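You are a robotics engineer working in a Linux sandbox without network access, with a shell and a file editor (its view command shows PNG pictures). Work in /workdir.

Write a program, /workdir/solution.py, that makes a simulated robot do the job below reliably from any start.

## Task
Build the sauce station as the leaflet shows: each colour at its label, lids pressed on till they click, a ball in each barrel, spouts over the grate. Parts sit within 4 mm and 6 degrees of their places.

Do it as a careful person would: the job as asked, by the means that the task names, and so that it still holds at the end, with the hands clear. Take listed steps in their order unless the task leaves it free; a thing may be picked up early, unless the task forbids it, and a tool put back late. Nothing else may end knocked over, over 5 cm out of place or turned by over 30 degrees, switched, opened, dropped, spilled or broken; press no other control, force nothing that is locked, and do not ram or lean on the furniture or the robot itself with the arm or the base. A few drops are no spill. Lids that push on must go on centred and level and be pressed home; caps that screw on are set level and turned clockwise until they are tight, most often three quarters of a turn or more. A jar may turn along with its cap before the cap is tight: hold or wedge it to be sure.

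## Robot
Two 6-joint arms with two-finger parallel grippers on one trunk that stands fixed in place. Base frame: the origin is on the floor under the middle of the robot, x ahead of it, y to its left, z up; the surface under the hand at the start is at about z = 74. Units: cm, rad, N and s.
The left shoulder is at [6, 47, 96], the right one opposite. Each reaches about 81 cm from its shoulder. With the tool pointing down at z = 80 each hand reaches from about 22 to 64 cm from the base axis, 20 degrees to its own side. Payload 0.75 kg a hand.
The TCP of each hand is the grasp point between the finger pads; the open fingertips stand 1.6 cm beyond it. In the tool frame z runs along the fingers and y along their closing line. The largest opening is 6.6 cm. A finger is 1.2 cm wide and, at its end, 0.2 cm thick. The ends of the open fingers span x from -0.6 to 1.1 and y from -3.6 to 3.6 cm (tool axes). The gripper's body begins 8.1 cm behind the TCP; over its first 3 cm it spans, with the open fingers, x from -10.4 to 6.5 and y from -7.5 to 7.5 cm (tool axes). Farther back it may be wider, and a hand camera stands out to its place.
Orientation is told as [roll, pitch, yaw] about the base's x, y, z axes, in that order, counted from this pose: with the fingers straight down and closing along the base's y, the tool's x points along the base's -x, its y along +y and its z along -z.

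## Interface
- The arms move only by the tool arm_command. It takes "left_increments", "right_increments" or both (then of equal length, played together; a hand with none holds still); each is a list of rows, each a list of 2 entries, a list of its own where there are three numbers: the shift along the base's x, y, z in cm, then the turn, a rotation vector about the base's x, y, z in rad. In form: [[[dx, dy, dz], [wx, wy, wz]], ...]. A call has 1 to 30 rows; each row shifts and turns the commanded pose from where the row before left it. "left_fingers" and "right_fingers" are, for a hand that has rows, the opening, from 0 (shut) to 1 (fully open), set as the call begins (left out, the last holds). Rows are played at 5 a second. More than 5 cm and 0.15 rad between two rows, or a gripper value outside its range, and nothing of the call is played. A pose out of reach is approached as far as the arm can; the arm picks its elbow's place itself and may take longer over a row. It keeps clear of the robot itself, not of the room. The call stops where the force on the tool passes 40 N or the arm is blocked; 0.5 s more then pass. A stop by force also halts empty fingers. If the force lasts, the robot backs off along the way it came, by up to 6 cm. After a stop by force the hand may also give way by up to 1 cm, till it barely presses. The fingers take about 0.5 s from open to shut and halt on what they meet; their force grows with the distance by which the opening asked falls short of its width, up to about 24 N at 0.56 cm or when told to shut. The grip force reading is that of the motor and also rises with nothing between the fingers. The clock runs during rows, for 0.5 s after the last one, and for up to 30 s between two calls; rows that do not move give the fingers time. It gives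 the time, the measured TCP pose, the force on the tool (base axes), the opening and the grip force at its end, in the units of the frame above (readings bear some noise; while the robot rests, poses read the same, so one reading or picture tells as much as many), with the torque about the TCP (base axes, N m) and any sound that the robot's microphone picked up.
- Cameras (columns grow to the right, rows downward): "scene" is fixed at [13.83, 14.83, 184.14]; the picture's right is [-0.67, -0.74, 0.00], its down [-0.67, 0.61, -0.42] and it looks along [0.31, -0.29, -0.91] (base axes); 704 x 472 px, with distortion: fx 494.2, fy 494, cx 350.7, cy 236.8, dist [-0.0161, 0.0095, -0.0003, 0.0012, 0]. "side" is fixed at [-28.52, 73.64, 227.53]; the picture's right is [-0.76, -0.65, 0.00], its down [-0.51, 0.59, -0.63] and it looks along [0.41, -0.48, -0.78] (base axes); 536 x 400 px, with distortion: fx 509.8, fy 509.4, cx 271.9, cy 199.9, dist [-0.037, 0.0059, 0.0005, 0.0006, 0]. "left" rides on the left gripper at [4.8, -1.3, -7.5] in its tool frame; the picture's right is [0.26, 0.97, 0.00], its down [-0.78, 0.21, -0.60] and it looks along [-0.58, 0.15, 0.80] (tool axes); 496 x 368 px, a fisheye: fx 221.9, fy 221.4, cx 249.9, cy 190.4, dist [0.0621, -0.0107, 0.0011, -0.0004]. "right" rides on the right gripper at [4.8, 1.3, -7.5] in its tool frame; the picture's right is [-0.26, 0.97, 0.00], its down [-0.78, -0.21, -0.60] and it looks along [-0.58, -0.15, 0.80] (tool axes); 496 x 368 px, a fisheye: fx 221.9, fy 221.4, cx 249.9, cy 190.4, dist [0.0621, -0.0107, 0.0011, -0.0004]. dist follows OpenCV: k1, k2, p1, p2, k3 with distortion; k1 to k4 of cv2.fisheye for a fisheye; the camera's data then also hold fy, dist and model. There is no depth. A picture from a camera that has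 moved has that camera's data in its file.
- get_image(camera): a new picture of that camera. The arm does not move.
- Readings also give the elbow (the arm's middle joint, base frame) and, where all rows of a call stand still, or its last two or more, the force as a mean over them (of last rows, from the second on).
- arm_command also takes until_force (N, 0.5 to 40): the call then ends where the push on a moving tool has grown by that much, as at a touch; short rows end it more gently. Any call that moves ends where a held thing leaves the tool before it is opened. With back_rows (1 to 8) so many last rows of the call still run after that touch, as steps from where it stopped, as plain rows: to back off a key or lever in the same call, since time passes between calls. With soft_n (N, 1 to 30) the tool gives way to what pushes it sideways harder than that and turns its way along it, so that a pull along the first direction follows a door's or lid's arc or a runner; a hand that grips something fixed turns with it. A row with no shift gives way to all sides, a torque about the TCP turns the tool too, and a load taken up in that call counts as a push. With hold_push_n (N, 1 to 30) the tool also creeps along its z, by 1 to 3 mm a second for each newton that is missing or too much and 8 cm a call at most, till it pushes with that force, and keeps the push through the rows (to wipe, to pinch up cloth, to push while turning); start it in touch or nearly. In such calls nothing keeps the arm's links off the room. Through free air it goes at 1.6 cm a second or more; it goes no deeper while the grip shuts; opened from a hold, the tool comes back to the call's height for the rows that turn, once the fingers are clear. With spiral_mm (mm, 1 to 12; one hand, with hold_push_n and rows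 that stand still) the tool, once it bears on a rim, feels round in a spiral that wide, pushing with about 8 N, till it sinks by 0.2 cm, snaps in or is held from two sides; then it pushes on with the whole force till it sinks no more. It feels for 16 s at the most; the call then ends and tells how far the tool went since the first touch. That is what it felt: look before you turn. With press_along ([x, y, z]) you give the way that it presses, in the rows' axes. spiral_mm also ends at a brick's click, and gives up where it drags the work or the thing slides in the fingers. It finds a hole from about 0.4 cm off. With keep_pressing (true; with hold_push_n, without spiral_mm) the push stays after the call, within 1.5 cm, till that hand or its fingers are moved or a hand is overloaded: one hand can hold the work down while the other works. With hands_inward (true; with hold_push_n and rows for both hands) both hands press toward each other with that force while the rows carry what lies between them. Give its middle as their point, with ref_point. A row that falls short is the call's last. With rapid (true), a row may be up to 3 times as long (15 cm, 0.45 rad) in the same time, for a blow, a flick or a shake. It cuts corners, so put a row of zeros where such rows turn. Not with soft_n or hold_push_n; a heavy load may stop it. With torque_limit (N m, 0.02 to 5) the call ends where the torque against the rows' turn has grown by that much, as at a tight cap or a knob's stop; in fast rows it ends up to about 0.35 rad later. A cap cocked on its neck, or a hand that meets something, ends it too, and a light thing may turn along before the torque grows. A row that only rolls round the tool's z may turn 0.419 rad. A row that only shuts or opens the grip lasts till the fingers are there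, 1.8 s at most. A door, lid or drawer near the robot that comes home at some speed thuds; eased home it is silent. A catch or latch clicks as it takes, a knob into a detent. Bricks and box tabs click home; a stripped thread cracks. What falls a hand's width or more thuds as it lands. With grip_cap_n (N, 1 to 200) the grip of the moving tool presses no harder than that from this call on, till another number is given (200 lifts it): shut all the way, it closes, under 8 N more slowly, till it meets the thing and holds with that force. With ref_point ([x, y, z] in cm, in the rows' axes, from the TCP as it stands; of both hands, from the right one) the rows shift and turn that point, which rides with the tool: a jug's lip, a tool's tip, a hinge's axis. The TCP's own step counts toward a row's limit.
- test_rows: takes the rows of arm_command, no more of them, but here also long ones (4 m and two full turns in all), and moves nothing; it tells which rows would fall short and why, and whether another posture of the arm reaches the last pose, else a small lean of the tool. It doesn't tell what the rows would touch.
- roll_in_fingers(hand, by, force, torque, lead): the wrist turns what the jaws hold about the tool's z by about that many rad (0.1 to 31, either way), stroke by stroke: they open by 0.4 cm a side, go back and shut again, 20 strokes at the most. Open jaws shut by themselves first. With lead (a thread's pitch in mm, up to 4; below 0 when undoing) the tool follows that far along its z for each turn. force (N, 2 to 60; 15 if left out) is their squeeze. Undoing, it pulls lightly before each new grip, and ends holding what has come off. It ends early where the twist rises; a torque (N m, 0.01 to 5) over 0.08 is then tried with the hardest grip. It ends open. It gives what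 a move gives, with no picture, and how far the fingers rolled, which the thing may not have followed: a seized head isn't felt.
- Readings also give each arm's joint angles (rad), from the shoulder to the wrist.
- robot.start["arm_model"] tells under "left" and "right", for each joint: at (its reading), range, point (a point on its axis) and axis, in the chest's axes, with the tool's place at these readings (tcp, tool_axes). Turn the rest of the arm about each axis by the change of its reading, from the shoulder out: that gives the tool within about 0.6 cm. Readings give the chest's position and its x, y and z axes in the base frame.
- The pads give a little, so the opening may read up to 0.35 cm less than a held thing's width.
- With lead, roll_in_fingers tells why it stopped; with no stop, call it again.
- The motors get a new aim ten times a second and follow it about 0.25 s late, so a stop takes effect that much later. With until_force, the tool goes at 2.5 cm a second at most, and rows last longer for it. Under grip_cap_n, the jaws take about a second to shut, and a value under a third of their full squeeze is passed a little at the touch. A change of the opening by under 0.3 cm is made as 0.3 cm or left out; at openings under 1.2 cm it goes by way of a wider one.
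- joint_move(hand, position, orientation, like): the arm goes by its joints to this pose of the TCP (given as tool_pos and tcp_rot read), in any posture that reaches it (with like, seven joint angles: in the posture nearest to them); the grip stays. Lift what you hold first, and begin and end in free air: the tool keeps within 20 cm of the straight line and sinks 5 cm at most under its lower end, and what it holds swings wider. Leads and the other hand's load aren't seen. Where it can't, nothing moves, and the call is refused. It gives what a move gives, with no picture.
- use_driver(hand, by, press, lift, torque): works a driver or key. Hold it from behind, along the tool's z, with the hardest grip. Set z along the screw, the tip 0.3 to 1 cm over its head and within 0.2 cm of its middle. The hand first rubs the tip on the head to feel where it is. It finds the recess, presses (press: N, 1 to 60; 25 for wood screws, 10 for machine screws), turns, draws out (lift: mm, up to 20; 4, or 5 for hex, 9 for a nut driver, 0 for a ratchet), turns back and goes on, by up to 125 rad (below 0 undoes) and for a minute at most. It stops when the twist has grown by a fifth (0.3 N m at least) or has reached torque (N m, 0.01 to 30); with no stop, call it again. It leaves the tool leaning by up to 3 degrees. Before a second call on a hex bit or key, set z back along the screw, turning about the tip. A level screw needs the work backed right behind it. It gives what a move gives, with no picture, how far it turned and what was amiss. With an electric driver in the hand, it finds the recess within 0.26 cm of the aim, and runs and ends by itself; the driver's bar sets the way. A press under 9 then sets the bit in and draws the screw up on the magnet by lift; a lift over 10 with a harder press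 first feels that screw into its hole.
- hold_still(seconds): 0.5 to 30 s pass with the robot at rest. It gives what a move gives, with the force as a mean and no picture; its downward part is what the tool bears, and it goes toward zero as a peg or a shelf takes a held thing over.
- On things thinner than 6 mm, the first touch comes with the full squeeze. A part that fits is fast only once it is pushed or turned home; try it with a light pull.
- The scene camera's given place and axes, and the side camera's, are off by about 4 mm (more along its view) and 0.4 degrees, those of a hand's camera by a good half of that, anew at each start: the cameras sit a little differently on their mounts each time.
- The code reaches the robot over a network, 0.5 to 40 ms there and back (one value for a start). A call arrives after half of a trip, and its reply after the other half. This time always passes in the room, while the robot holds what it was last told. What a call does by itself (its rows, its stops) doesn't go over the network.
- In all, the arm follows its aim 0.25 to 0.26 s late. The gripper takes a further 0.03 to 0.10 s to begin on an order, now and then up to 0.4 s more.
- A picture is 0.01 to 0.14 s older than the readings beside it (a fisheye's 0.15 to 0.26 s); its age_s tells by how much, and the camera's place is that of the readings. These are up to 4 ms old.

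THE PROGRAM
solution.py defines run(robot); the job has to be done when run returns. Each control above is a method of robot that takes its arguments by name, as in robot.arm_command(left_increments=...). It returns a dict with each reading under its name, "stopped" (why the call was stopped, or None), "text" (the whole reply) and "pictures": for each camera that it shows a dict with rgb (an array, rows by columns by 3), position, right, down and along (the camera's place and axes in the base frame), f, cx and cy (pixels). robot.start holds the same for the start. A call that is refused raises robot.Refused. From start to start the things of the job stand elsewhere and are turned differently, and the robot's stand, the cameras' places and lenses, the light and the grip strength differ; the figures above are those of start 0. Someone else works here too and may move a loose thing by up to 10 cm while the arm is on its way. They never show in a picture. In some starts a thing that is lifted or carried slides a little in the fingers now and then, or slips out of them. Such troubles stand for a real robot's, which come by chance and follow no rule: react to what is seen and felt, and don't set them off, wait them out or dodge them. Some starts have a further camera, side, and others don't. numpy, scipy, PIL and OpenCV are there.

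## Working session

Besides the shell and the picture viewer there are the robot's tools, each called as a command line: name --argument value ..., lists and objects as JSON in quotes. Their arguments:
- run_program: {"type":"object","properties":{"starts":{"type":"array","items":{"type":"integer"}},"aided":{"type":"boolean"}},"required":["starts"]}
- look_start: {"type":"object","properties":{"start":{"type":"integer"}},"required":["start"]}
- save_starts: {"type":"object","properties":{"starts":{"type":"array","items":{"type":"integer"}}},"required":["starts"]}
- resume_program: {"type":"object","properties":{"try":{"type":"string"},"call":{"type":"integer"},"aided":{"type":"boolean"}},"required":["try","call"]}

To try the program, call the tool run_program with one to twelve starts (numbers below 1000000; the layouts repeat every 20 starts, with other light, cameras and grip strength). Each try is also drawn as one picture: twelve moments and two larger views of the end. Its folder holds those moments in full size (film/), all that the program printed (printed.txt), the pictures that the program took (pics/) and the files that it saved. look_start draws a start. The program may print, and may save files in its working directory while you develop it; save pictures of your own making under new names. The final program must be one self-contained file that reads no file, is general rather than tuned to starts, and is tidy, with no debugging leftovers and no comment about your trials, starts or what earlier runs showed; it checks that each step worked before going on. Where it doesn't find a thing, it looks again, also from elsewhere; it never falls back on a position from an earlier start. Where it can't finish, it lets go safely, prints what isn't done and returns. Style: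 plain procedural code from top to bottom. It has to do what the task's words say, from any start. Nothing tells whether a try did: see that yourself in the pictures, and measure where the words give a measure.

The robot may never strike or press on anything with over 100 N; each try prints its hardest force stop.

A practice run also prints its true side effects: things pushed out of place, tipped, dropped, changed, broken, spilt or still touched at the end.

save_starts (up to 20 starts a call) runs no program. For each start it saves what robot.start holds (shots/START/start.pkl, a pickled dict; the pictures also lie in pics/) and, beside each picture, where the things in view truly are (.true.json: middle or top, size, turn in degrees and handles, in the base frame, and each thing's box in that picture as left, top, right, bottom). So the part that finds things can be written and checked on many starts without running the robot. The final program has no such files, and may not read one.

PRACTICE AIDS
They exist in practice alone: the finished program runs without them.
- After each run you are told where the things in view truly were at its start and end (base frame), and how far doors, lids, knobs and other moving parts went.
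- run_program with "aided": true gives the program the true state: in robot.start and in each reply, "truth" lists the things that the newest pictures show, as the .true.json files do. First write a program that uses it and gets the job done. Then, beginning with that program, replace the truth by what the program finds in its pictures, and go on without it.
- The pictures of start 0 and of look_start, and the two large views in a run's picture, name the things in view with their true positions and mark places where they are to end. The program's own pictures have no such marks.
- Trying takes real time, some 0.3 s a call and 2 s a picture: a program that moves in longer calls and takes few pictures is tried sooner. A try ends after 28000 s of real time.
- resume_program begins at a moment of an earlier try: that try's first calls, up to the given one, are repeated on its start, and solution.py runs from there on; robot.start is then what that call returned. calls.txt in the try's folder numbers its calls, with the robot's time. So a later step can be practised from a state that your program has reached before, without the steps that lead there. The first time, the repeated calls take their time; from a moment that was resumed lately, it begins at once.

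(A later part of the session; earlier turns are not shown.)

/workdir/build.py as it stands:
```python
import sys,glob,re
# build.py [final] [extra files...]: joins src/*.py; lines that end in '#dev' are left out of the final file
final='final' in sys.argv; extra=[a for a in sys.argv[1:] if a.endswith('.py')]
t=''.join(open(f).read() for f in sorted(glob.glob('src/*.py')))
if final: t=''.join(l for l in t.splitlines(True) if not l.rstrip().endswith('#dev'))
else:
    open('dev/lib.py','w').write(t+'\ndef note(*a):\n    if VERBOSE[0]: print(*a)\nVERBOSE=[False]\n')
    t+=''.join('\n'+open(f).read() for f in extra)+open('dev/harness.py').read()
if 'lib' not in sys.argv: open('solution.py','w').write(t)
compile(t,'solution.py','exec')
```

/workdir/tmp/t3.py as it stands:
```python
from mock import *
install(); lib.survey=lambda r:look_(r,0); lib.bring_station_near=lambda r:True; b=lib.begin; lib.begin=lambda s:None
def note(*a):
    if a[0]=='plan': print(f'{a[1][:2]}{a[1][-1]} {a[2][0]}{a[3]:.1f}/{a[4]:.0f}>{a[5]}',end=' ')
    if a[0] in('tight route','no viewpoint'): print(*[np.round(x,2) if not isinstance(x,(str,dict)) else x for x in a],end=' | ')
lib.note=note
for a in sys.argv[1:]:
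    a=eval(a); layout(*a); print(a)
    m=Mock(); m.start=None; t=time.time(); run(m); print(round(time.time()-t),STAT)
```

```bash
cd /workdir && cat src/f_search.py; sed -n 1,60p src/a_geometry.py
```

```text
# ---------------------------------------------------------------- finding things

COLOURS = {"brown": (0.2, 0.1), "yellow": (0.13, 0.3), "red": (0.5, -0.03)}
STANDING = {"station": spread(0.4, 0, 0, 2), "jar tray": spread(0.4, 0, 0, 2), "pump tray": spread(0.4, 0, 0, 2),
            "grate": spread(0.3, 0.03, 0.1, 1.5), "jar": spread(0.3, 0.03, 0.2, 0), "lid": spread(0.3, 0.03, 0.3, 0),
            "barrel": spread(0.2, 0.03, 1.5, 0), "ball": spread(0.2, 0.05, 0, 0), "spring": spread(0.2, 0.04, 0.3, 15),
            "plunger": spread(0.2, 0.05, 2, 4)}
LEAST_MATCH = {"station": 0.4, "jar tray": 0.4, "pump tray": 0.35, "grate": 0.36, "jar": 0.42, "lid": 0.42,
               "barrel": 0.4, "ball": 0.28, "spring": 0.3, "plunger": 0.4}
# How a part that has fallen over may lie, flat or propped up: the slope of its axis and its turn about that axis.
LYING = {"jar": [(0, 0)], "barrel": [(0.063, 0), (0.42, 0)], "spring": [(0, 0), (0, np.pi)],
         "plunger": [(0.14, 0.165), (0.14, np.pi - 0.165), (0.5, 0.5), (0.5, np.pi - 0.5)]}
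FURNITURE = ("station", "jar tray", "pump tray")
YAW_STEPS = {"station": np.arange(0, 360, 8), "jar tray": np.arange(-120, -59, 5), "pump tray": np.arange(-120, -59, 5),
             "grate": np.arange(0, 180, 6), "plunger": np.arange(0, 360, 15), "spring": np.arange(0, 360, 90)}


def distance_to(kind, points):
    """How far points, given in a shape's frame, lie outside its solids."""
    distance = np.full(points.shape[:-1], 99.0)
    for low, high in SHAPES[kind]["boxes"]:
        out = np.maximum(low - points, points - high)
        distance = np.minimum(distance, np.linalg.norm(np.maximum(out, 0), axis=-1) + np.minimum(out.max(-1), 0))
    for x, y, r, low, high in SHAPES[kind]["cylinders"]:
        wide = np.hypot(points[..., 0] - x, points[..., 1] - y) - r
        tall = np.maximum(low - points[..., 2], points[..., 2] - high)
        outside = np.hypot(np.maximum(wide, 0), np.maximum(tall, 0))
        distance = np.minimum(distance, outside + np.minimum(np.maximum(wide, tall), 0))
    return distance


def middle_of(kind):
    return SHAPES[kind]["edges"][:, :3].mean(0)


def lies(frame):
    return lean_of(frame) > 0.8


def resting_spread(kind, frame):
    """How well the pose of a thing that has just been found is known; of a lying part the x axis is about upright."""
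    return spread(0.4, 0.5, 5, 10 * (kind in YAW_STEPS)) * (0.2, 1, 1, 1, 0.4, 1) if lies(frame) else STANDING[kind]


def lying_poses(kind):
    """The poses of a part on its side, with its middle over the origin."""
    edges, poses = SHAPES[kind]["edges"], []
    for azimuth, (slope, roll) in product(AROUND, LYING.get(kind, [])):
        turn = spin(2, azimuth) @ spin(1, np.pi / 2 - slope) @ spin(2, roll)
        poses.append(pose((*-turn[:2] @ middle_of(kind), (edges[:, 6] - edges[:, :3] @ turn[2]).max()), turn))
    return poses


def ground(places):
    """The height of the table, tray or station under each place."""
    heights = np.zeros(len(places))
    for name, low, high, height in (
            ("jar tray", (-JAR_TRAY_X, JAR_TRAY_NEAR), (JAR_TRAY_X, JAR_TRAY_FAR), TRAY_FLOOR),
            ("pump tray", (PUMP_TRAY_LEFT, PUMP_TRAY_NEAR), (PUMP_TRAY_RIGHT, PUMP_TRAY_FAR), TRAY_FLOOR),
            ("station", (-APRON_X, APRON_FRONT), (APRON_X, BLOCK_FRONT), APRON_TOP),
            ("station", (-BLOCK_X, BLOCK_FRONT), (BLOCK_X, BLOCK_BACK), BLOCK_TOP)):
        local = apply(inverse(where(name)), np.c_[places[:, :2], heights])[:, :2]
        heights[((local > low) & (local < high)).all(1)] = height
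    return heights + where("table")[2, 3]


def resting_poses(name, centre, reach, step, fallen):
    """Poses in which a thing may stand round a place, or lie if it has fallen, clear of the other things."""
    kind = NODES[name]["kind"]
    grid = np.dstack(np.meshgrid(*[np.arange(-reach, reach + step, step)] * 2)).reshape(-1, 2)
    places = grid[np.linalg.norm(grid, axis=1) <= reach] + centre[:2]
    part = kind in GRIPS
    places = np.c_[places, ground(places) if part else np.full(len(places), where("table")[2, 3])]
    for other in things() if part else ():
        if other != name and NODES[other]["kind"] in GRIPS and NODES[other]["sure"]:
            middles = apply(inverse(where(other)), places + (0, 0, middle_of(kind)[2]))
            places = places[distance_to(NODES[other]["kind"], middles) > 0.5]
    poses = [flat_pose(0, 0, 0, yaw) for yaw in np.radians(YAW_STEPS.get(kind, [0]))] + (lying_poses(kind) if fallen else [])
    frames = np.repeat(poses, len(places), 0)
    frames[:, :3, 3] += np.tile(places, (len(poses), 1))
    return frames


def new_edges(view, name):
    """The fixed camera's view with only the edges that are new since this step began, or lie where a grip was tried."""
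    change, slope = (np.hypot(*np.linalg.norm(np.gradient(image, axis=(0, 1)), axis=3))
                     for image in (view["image"] - EARLIER["image"], view["image"]))
    kept = view["usable"] * ((change > 0.6 * slope) & (change > 3 * np.median(change)))
    for frame in TRIED:
        local = inverse(where(view["camera"])) @ frame
        pixels = project(view, apply(local, outline(NODES[name]["kind"], inverse(local)[:3, 3])[0]))
        cv2.polylines(kept, pixels.astype(np.int32)[:, None], True, 1, 5)
    return unexplained(dict(view, kept=kept), name)


def rate_poses(view, name, frames, blur):
    """For many poses of a thing in the base frame: how much of its edges the picture shows."""
    camera = where(view["camera"])
    eyes = np.einsum("nji,nj->ni", frames[:, :3, :3], camera[:3, 3] - frames[:, :3, 3])
    _, sides = np.unique(np.round(unit(eyes) * 5) @ (1, 20, 400), return_inverse=True)
    scores = np.zeros(len(frames))
    for side in range(sides.max() + 1):
        eye = eyes[sides == side].mean(0)
        points, tangents, _ = own_outline(name, eye)
        if NODES[name]["kind"] == "barrel":
            # Seen from the side its rims crowd together, and count for less.
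            share = np.clip(1.8 * abs(unit(eye - (0, 0, FLANGE_LOW))[2]), 0.3, 1)
            tangents = tangents * np.where(tangents[:, 2:] != 0, 1, share)
        skip, local = 1 + len(points) // 90, inverse(camera) @ frames[sides == side]
        scores[sides == side] = rate(layer(view, name), points[::skip], tangents[::skip] * skip, local, blur)
    return np.where((frames[:, :3, 3] - camera[:3, 3]) @ camera[:3, 2] < 3, -1, scores)


def second_opinion(view, name, frames):
    """What the fixed camera's new edges add to a hand camera's match of a dropped part in these poses."""
    if name not in CHANGES or view["camera"] == "scene camera":
        return np.zeros(len(frames))
    return rate_poses(CHANGES[name], name, frames, 2.5) - 0.15


def discount(frames):
    """What counts against poses that are propped up, or in which a grip has already been tried."""
    tries = sum((np.linalg.norm(frames[..., :3, 3] - tried[:3, 3], axis=-1) < 2) & (frames[..., :3, 2] @ tried[:3, 2] > 0.9)
                for tried in TRIED)
    return 0.08 * (tries + (abs(frames[..., 2, 2] - 0.5) < 0.22))


def scan(view, name, frames, blur, count):
    """The most promising of many poses, at least a little apart."""
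    scores, best = rate_poses(view, name, frames, blur) + second_opinion(view, name, frames) - discount(frames), []
    while len(best) < count and scores.max() > 0.05:
        best.append(frames[scores.argmax()])
        scores[(np.linalg.norm(frames[:, :3, 3] - best[-1][:3, 3], axis=1) < 1.3)
               & (np.einsum("nij,ij->n", frames[:, :3, :3], best[-1][:3, :3]) > 2.7)] = -1
    return best


def match(view, name, share=0.3):
    """How well the picture shows a thing where it is believed to be; None if less than this share of it could show."""
    edges = visible_edges(view, [name]).get(name)
    frame = relative(view, name)[0]
    if edges is None or len(edges[0]) < share * min(200, len(own_outline(name, inverse(frame)[:3, 3])[0])):
        return None
    return float(rate(layer(view, name), *edges[:2], frame[None], 1.3)[0] + second_opinion(view, name, where(name)[None])[0])


def slotted(view):
    """Whether the grate's slots show; its outline alone is much like that of the empty recess."""
    along = np.arange(-11.5, 11.5, 0.1)
    points = apply(where("grate"), np.c_[along, 0 * along, np.full(len(along), GRATE_TOP)])
    seen = in_sight(view, points, np.full(len(points), "grate"))
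    if seen.sum() < 60:
        return False
    grey = sample(view["image"], project(view, apply(inverse(where(view["camera"])), points[seen]))[None])[0].mean(1)
    waves = np.convolve(np.diff(grey) * np.exp(2j * np.pi * along[seen][1:]), np.ones(30) / 30, "valid")
    note("slots", np.median(abs(waves)))  #dev
    return np.median(abs(waves)) > 1.5


def pale_disc(view, name):
    """Whether a loose ball's place shows a pale spot whose hue differs from all round it."""
    middle, hues = apply(relative(view, name)[0], (0, 0, BALL_R)), layer(view, name)["image"]
    rim = ring(view["f"] * BALL_R / np.linalg.norm(middle), 0, 16)[None, :, :2]
    inside, outside = (project(view, middle) + share * rim for share in (0.55, 1.6))
    own = sample(hues, inside)[0].mean(0)
    return (np.percentile(np.linalg.norm(sample(hues, outside)[0] - own, axis=1), 25) > 14 and np.linalg.norm(own) < 110
            and sample(view["image"], inside).mean() > 0.88 * np.median(sample(view["image"], outside).mean(2)))


def flanged(view, name):
    """Whether a lying barrel has its flange at the end where it is believed to be; only a near picture can deny it."""
    frame = relative(view, name)[0]
    points, tangents, _ = own_outline(name, inverse(frame)[:3, 3])
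    rim, shifts = np.hypot(*points[:, :2].T) > FLANGE_R - 0.1, product((-0.3, 0, 0.3), (-0.3, 0, 0.3), np.arange(-1, 1.01, 0.1))
    score = rate(view, points[rim], tangents[rim], np.array([frame @ pose(shift) for shift in shifts]), 1.3).max()
    if np.linalg.norm(apply(frame, (0, 0, FLANGE_LOW))) < 19: note("flange", np.linalg.norm(apply(frame, (0, 0, FLANGE_LOW))), score)  #dev
    return np.linalg.norm(apply(frame, (0, 0, FLANGE_LOW))) > 19 or score > 0.25


def genuine(view, name):
    """A further test for the parts that their outline alone does not give away."""
    kind = NODES[name]["kind"]
    if kind == "barrel" and lies(where(name)):
        return flanged(view, name)
    return slotted(view) if kind == "grate" else pale_disc(view, name) if kind == "ball" else True


def shows(view, name, margin=0.0):
    return (match(view, name) or 0) > LEAST_MATCH[NODES[name]["kind"]] + margin and genuine(view, name)


def swing(name, degrees):
    """Allows for a turn of a held part about the place where it is held."""
    node = NODES[name]
    turns = np.eye(3)[:3 if node["kind"] in YAW_STEPS else 0 if node["kind"] == "ball" else 2]
    steps = np.c_[np.cross((0, 0, grip_of(name)[0]), turns), turns] * np.radians(degrees)
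    FILTER["cov"][node["at"], node["at"]] += steps.T @ steps


def slip(name, share):
    """Allows that a held part has slid between the fingers and turned about their closing line."""
    node = NODES[name]
    across, closing, along = node["pose"][:3, :3]
    steps = share * np.array([np.r_[0.4 * across, 0, 0, 0], np.r_[0.5 * along, 0, 0, 0],
                              0.14 * np.r_[np.cross((0, 0, grip_of(name)[0]), closing), closing]])
    FILTER["cov"][node["at"], node["at"]] += steps.T @ steps


def unsettle(name, share=1.0):
    """Allows that a thing has been pushed."""
    if name in FURNITURE:
        loosen(name, share * spread(1.0, 0, 0, 4))
    elif NODES[name]["parent"] in HANDS:
        loosen(name, share * spread(0.1, 0.1, 0, 7 * (NODES[name]["kind"] in YAW_STEPS)))
        swing(name, share * 2)
        slip(name, share)
    else:
        loosen(name, share * spread(0.35, 0.45, 0, 0))
        swing(name, share * 7)


def turn_to_fit(view, name):
    """Tries every turn of a standing spring or plunger about its own axis; a spout has to be of its head's colour."""
    kind, edges = NODES[name]["kind"], visible_edges(view, [name]).get(name)
    keep = edges and edges[2] >= (6 if kind == "plunger" else 0)
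    if edges is None or keep.sum() < 20:
        return False
    turns = np.array([flat_pose(0, 0, 0, yaw) for yaw in np.radians(np.arange(0, 360, 3))])
    frames = relative(view, name)[0] @ turns
    scores = rate(view, edges[0][keep], edges[1][keep], frames, 1.5)
    needed = max(scores[[-1, 0, 1]].max() + 0.15, 0.35)
    if kind == "plunger" and name in HUES:
        spout = np.linspace((0, -2.5, SPOUT_Z), (0, -SPOUT_BEND, BEND_Z), 9)
        seen = chroma(sample(view["rgb"], project(view, np.array([apply(frame, spout) for frame in frames]))))
        off = np.median(np.linalg.norm(seen - np.median(HUES[name], 0), axis=2), axis=1)
        scores *= off < min(off[0] + 0.03, 0.1)
    if scores.max() < needed:
        return False
    note("turned", name, scores.argmax() * 3, needed, scores.max())  #dev
    put(name, NODES[name]["parent"], NODES[name]["pose"] @ turns[scores.argmax()], resting_spread(kind, where(name)))
    return True


def photograph(robot, camera):
    return prepare(robot.get_image(camera=camera)["pictures"][camera], camera)


def look(robot, camera):
    """Takes a picture and fits it; a tray, the station or a held part that does not fit is sought more widely."""
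    view = photograph(robot, camera)
    for name in FURNITURE:
        unsettle(name, 0.02)
    before, view["report"] = snapshot(), observe(view)
    eye = where(view["camera"])[:3, 3]
    near = [name for name in FURNITURE if np.linalg.norm(apply(where(name), middle_of(name)) - eye) < 36]
    near += [name for name in in_hand() if NODES[name]["kind"] != "ball" and (
        NODES[name]["parent"] == camera or NODES[name]["kind"] != "spring" and np.linalg.norm(where(name)[:3, 3] - eye) < 30)]
    scores = {name: match(view, name) for name in near}
    astray = [name for name, score in scores.items() if score is not None and score < LEAST_MATCH[NODES[name]["kind"]]]
    if astray:
        plain = snapshot()
        restore(before)
        for name in astray:
            unsettle(name)
        report = observe(view)
        gain = sum((match(view, name) or 0) - score for name, score in scores.items() if score is not None)
        note("astray", camera, {name: round(scores[name], 2) for name in astray}, gain)  #dev
        if gain > 0.12 and any(shows(view, name) for name in astray):
            view["report"] = report
        else:
            restore(plain)
    note_hues(view)
    return view


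def unexplained(view, name):
    """The view without the edges that the other things account for."""
    kept = view["kept"].copy()
    known = [other for other in things() if other != name and (NODES[other]["sure"] or other in FURNITURE)]
    for other, (points, tangents, _) in visible_edges(view, known).items():
        ends = [project(view, apply(relative(view, other)[0], points + side * tangents)) for side in (-0.5, 0.5)]
        cv2.polylines(kept, np.stack(ends, 1).round().astype(np.int32), False, 0, 2)
    return with_edges(dict(view, kept=kept), view["image"])


def has_room(name):
    """Whether a thing keeps out of the parts that are known to be where they are believed, and a spring out of the sockets."""
    solids = SHAPES[NODES[name]["kind"]]["cylinders"].reshape(-1, 5) if name not in FURNITURE else np.zeros((0, 5))
    core = apply(where(name), np.c_[solids[:, :2], solids[:, 3:].mean(1)])
    others = [other for other in things() if other != name and NODES[other]["kind"] in GRIPS and NODES[other]["sure"]]
    return all((distance_to(NODES[other]["kind"], apply(inverse(where(other)), core)) > 0.5 * solids[:, 2]).all()
               for other in others + ["pump tray"] * (NODES[name]["kind"] == "spring"))


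def search(view, name, centre, reach, needed, fallen=False):
    """Looks for a thing round a place, and moves it there in the filter if it is found."""
    node, kind = NODES[name], NODES[name]["kind"]
    before = dict(node)
    view = unexplained(view, name) if kind in LYING else view
    scale = view["f"] / np.linalg.norm(where(view["camera"])[:3, 3] - centre)
    step = max(0.45, 4.0 / scale) * (1 if kind in GRIPS else 1.5)
    frames = resting_poses(name, centre, reach, step, fallen)
    results = [(match(view, name) or 0, where(name))] if node["sure"] and fallen else []
    node.update(parent=None, lost=False)
    for frame in scan(view, name, frames, 2.5 if step * scale < 6 else 4, 24 if fallen else 10):
        node["pose"] = frame
        sigma = resting_spread(kind, frame) * [step / 0.5, step / 0.5, 1, 1, 1, 2]
        for blurs in ((2.5, 2.5, 1.5), (1.5, 1.3)):
            edges = visible_edges(view, [name]).get(name)
            if edges:
                change = best_step(layer(view, name), *edges[:2], relative(view, name)[0], np.diag(sigma ** 2), blurs)
                node["pose"] = node["pose"] @ nudges(change[None])[0]
            sigma = sigma / 2
        results.append(((match(view, name, 0.55) or 0) * genuine(view, name) * has_room(name), node["pose"]))
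    node.update(before)
    toll = 0.02 if kind in GRIPS and not fallen else 0.005
    score, frame = max(results, default=(0, None), key=lambda result: (
        result[0] > needed, result[0] - discount(result[1]) - toll * np.linalg.norm(result[1][:3, 3] - centre)))
    note("search", name, view["camera"], np.array(sorted([r[0] for r in results])[::-1][:4]), None if frame is None else frame[:3, 3])  #dev
    if score > needed:
        if kind == "grate" and frame[:3, 0] @ where(name)[:3, 0] < 0:
            frame = frame @ flat_pose(0, 0, 0, np.pi)
        if name not in TAKEN_FROM:
            HUES.pop(name, None)
        put(name, "table", inverse(where("table")) @ frame, resting_spread(kind, frame))
        node["sure"] = True
    return score > needed


def is_loose(name):
    """Whether a thing is a part that is neither held nor built in."""
    return NODES[name]["kind"] in GRIPS and not any(rides_on(name, carrier) for carrier in HANDS + ("station",))


def review(view):
    """Checks the loose parts that a near picture should show, and looks round for those of which it shows nothing."""
    eye, missing, changed = where(view["camera"])[:3, 3], [], []
    for name in filter(is_loose, things()):
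        if np.linalg.norm(where(name)[:3, 3] - eye) < 45 and match(view, name) is not None:
            if NODES[name]["kind"] in ("spring", "plunger") and turn_to_fit(view, name):
                changed.append(name)
            if shows(view, name):
                NODES[name]["sure"] = True
            elif (match(view, name) or 0) < (0.17 if NODES[name]["sure"] else 0.3):
                note("missing", name, match(view, name))  #dev
                NODES[name]["sure"] = False
                missing.append(name)
    changed += [name for name in missing if search(view, name, where(name)[:3, 3], 12, LEAST_MATCH[NODES[name]["kind"]] + 0.1)]
    if changed:
        view["report"].update(observe(view, sorted(set(changed))))
        note_hues(view)


def chroma(rgb):
    """Redness and yellowness."""
    return -np.diff(rgb.astype(float)) / (rgb.sum(-1, keepdims=True) + 15)


def hue(view, name, points):
    """The chroma of those points of a thing that show; None if too few do."""
    points = apply(where(name), points)
    points = points[in_sight(view, points, np.full(len(points), name))]
    if len(points) < 5:
        return None
    return chroma(np.median(sample(view["rgb"], project(view, apply(inverse(where(view["camera"])), points))[None])[0], 0))


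def note_hues(view):
    """Collects the colours of the jars, lids, plungers and labels that the picture shows."""
    for name, (found, _) in view["report"].items():
        kind, eye = NODES[name]["kind"], inverse(relative(view, name)[0])[:3, 3]
        spots = {}
        if kind == "jar":
            spots[name] = [(*(JAR_R * spin(2, angle) @ unit(eye * (1, 1, 0)))[:2], z)
                           for angle in (-0.6, 0, 0.6) for z in (7, 7.7, 8.4, 9.1)]
        elif kind in ("lid", "plunger"):
            spots[name] = ring(2.05, LID_TOP, 16)[:, :3] if kind == "lid" else ring(0.9, HEAD_TOP, 12)[:, :3]
        elif kind == "station" and unit(eye)[1] < -0.25:
            spots = {f"label {i}": [((i - 1) * HOLE_PITCH + x, BLOCK_FRONT, z)
                                    for x in np.linspace(-2.6, 2.6, 6) for z in (4.1, 5.4)] for i in range(3)}
        for key, points in spots.items():
            seen = hue(view, name, points) if found > 0.55 and name not in TAKEN_FROM else None
            if seen is not None:
                HUES.setdefault(key, []).append(seen)


def by_colour(kind):
    """Which of three things has which colour, with allowance for the cameras' cast."""
    def misfit(names):
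        off = np.array([np.median(HUES[name], 0) - usual for name, usual in zip(names, COLOURS.values()) if name in HUES])
        return ((off - 0.7 * off.mean(0)) ** 2).sum() if len(off) else 0
    return dict(zip(COLOURS, min(permutations(f"{kind} {i}" for i in range(3)), key=misfit)))


def lay_out_kit():
    """The first guess for each part is the place that its tray has for it."""
    for i, side in enumerate((-1, 0, 1)):
        for kind, tray, x, y, lift in (
                ("ball", "jar tray", side * SEAT_PITCH, 0, 0.07), ("lid", "jar tray", side * 8.7, 8.8, 0),
                ("jar", "jar tray", side * 8.7, 19, 0), ("spring", "pump tray", 0.3 + side * 6.4, -7.5, 0),
                ("barrel", "pump tray", side * SOCKET_PITCH, 0, 0),
                ("plunger", "pump tray", side * SOCKET_PITCH, ROD_SOCKET_Y, 0)):
            put(f"{kind} {i}", tray, flat_pose(x, y, TRAY_FLOOR + lift), STANDING[kind], kind)
    put("grate", "pump tray", flat_pose(13.9, 3, TRAY_FLOOR, np.pi / 2), STANDING["grate"], "grate")
"""Builds the sauce station: grate, jars, lids, barrels, balls, springs and plungers.

One Kalman filter holds the arms' errors, the cameras' places and the poses of all things; it is
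fed by fitting the things' edges in the pictures. Lengths are in cm, angles in rad unless said.
"""
from contextlib import suppress
from itertools import permutations, product

import cv2
import numpy as np
from scipy.spatial.distance import cdist
from scipy.spatial.transform import Rotation

HANDS = ("left", "right")
OTHER = {"left": "right", "right": "left"}
TABLE_Z = 74.0
RANDOM = np.random.default_rng(0)


# ---------------------------------------------------------------- poses

def spin(axis, angle):
    c, s = np.cos(angle), np.sin(angle)
    i, j = (axis + 1) % 3, (axis + 2) % 3
    turn = np.eye(3)
    turn[i, i], turn[i, j], turn[j, i], turn[j, j] = c, -s, s, c
    return turn


def pose(place=(0, 0, 0), turn=np.eye(3)):
    out = np.eye(4)
    out[:3, :3], out[:3, 3] = turn, place
    return out


def flat_pose(x, y, z=0.0, yaw=0.0):
    return pose((x, y, z), spin(2, yaw))


def inverse(frame):
    return pose(-frame[:3, :3].T @ frame[:3, 3], frame[:3, :3].T)


def apply(frame, points):
    return np.asarray(points, float) @ frame[:3, :3].T + frame[:3, 3]


def shifted(frame, shift):
    return pose(frame[:3, 3] + shift, frame[:3, :3])


def nudges(steps):
    """Poses for rows of [shift, rotation vector]."""
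    out = np.tile(np.eye(4), (len(steps), 1, 1))
    out[:, :3, :3], out[:, :3, 3] = Rotation.from_rotvec(steps[:, 3:]).as_matrix(), steps[:, :3]
    return out


def turn_between(start, end):
    return Rotation.from_matrix(end[:3, :3] @ start[:3, :3].T).as_rotvec()
```

```bash
cd /workdir && python build.py final && rm -rf tmp/src_025 && cp -r src tmp/src_025 && cp solution.py tmp/sol_025.py && ./py tmp/t3.py "(5,(48,-3.2,-90))" 2>&1 | tail -5; python build.py final; md5sum solution.py tmp/sol_025.py
```

```text
(5, (48, -3.2, -90))
gre r11.6/5>1 tight route right -2.31 [4.06 1.64] {'surroundings': 0.4} | ja1 l7.7/50>2 ja0 l3.1/35>1 ja2 l3.1/35>0 li0 l8.5/50>2 li2 l6.8/30>1 li1 l6.3/15>0 ba0 r4.4/45>0 ba1 r3.7/30>1 ba2 r3.3/15>2 ba0 l1.4/0>2 NO OVERHEAD
ba1 l1.4/0>1 ba2 l1.4/0>0 sp0 r2.3/40>0 sp1 r1.9/25>1 sp2 r1.5/10>2 pl2 r5.1/45>0 tight route right -1.02 [4.06 4.47] {} | pl0 r4.7/40>1 pl1 r3.8/30>2 The sauce station is built.
41 {'pics': 228, 'rows': 2753}
af0c8f0aaaa012fcb6779be7258cfbc7  solution.py
af0c8f0aaaa012fcb6779be7258cfbc7  tmp/sol_025.py
```

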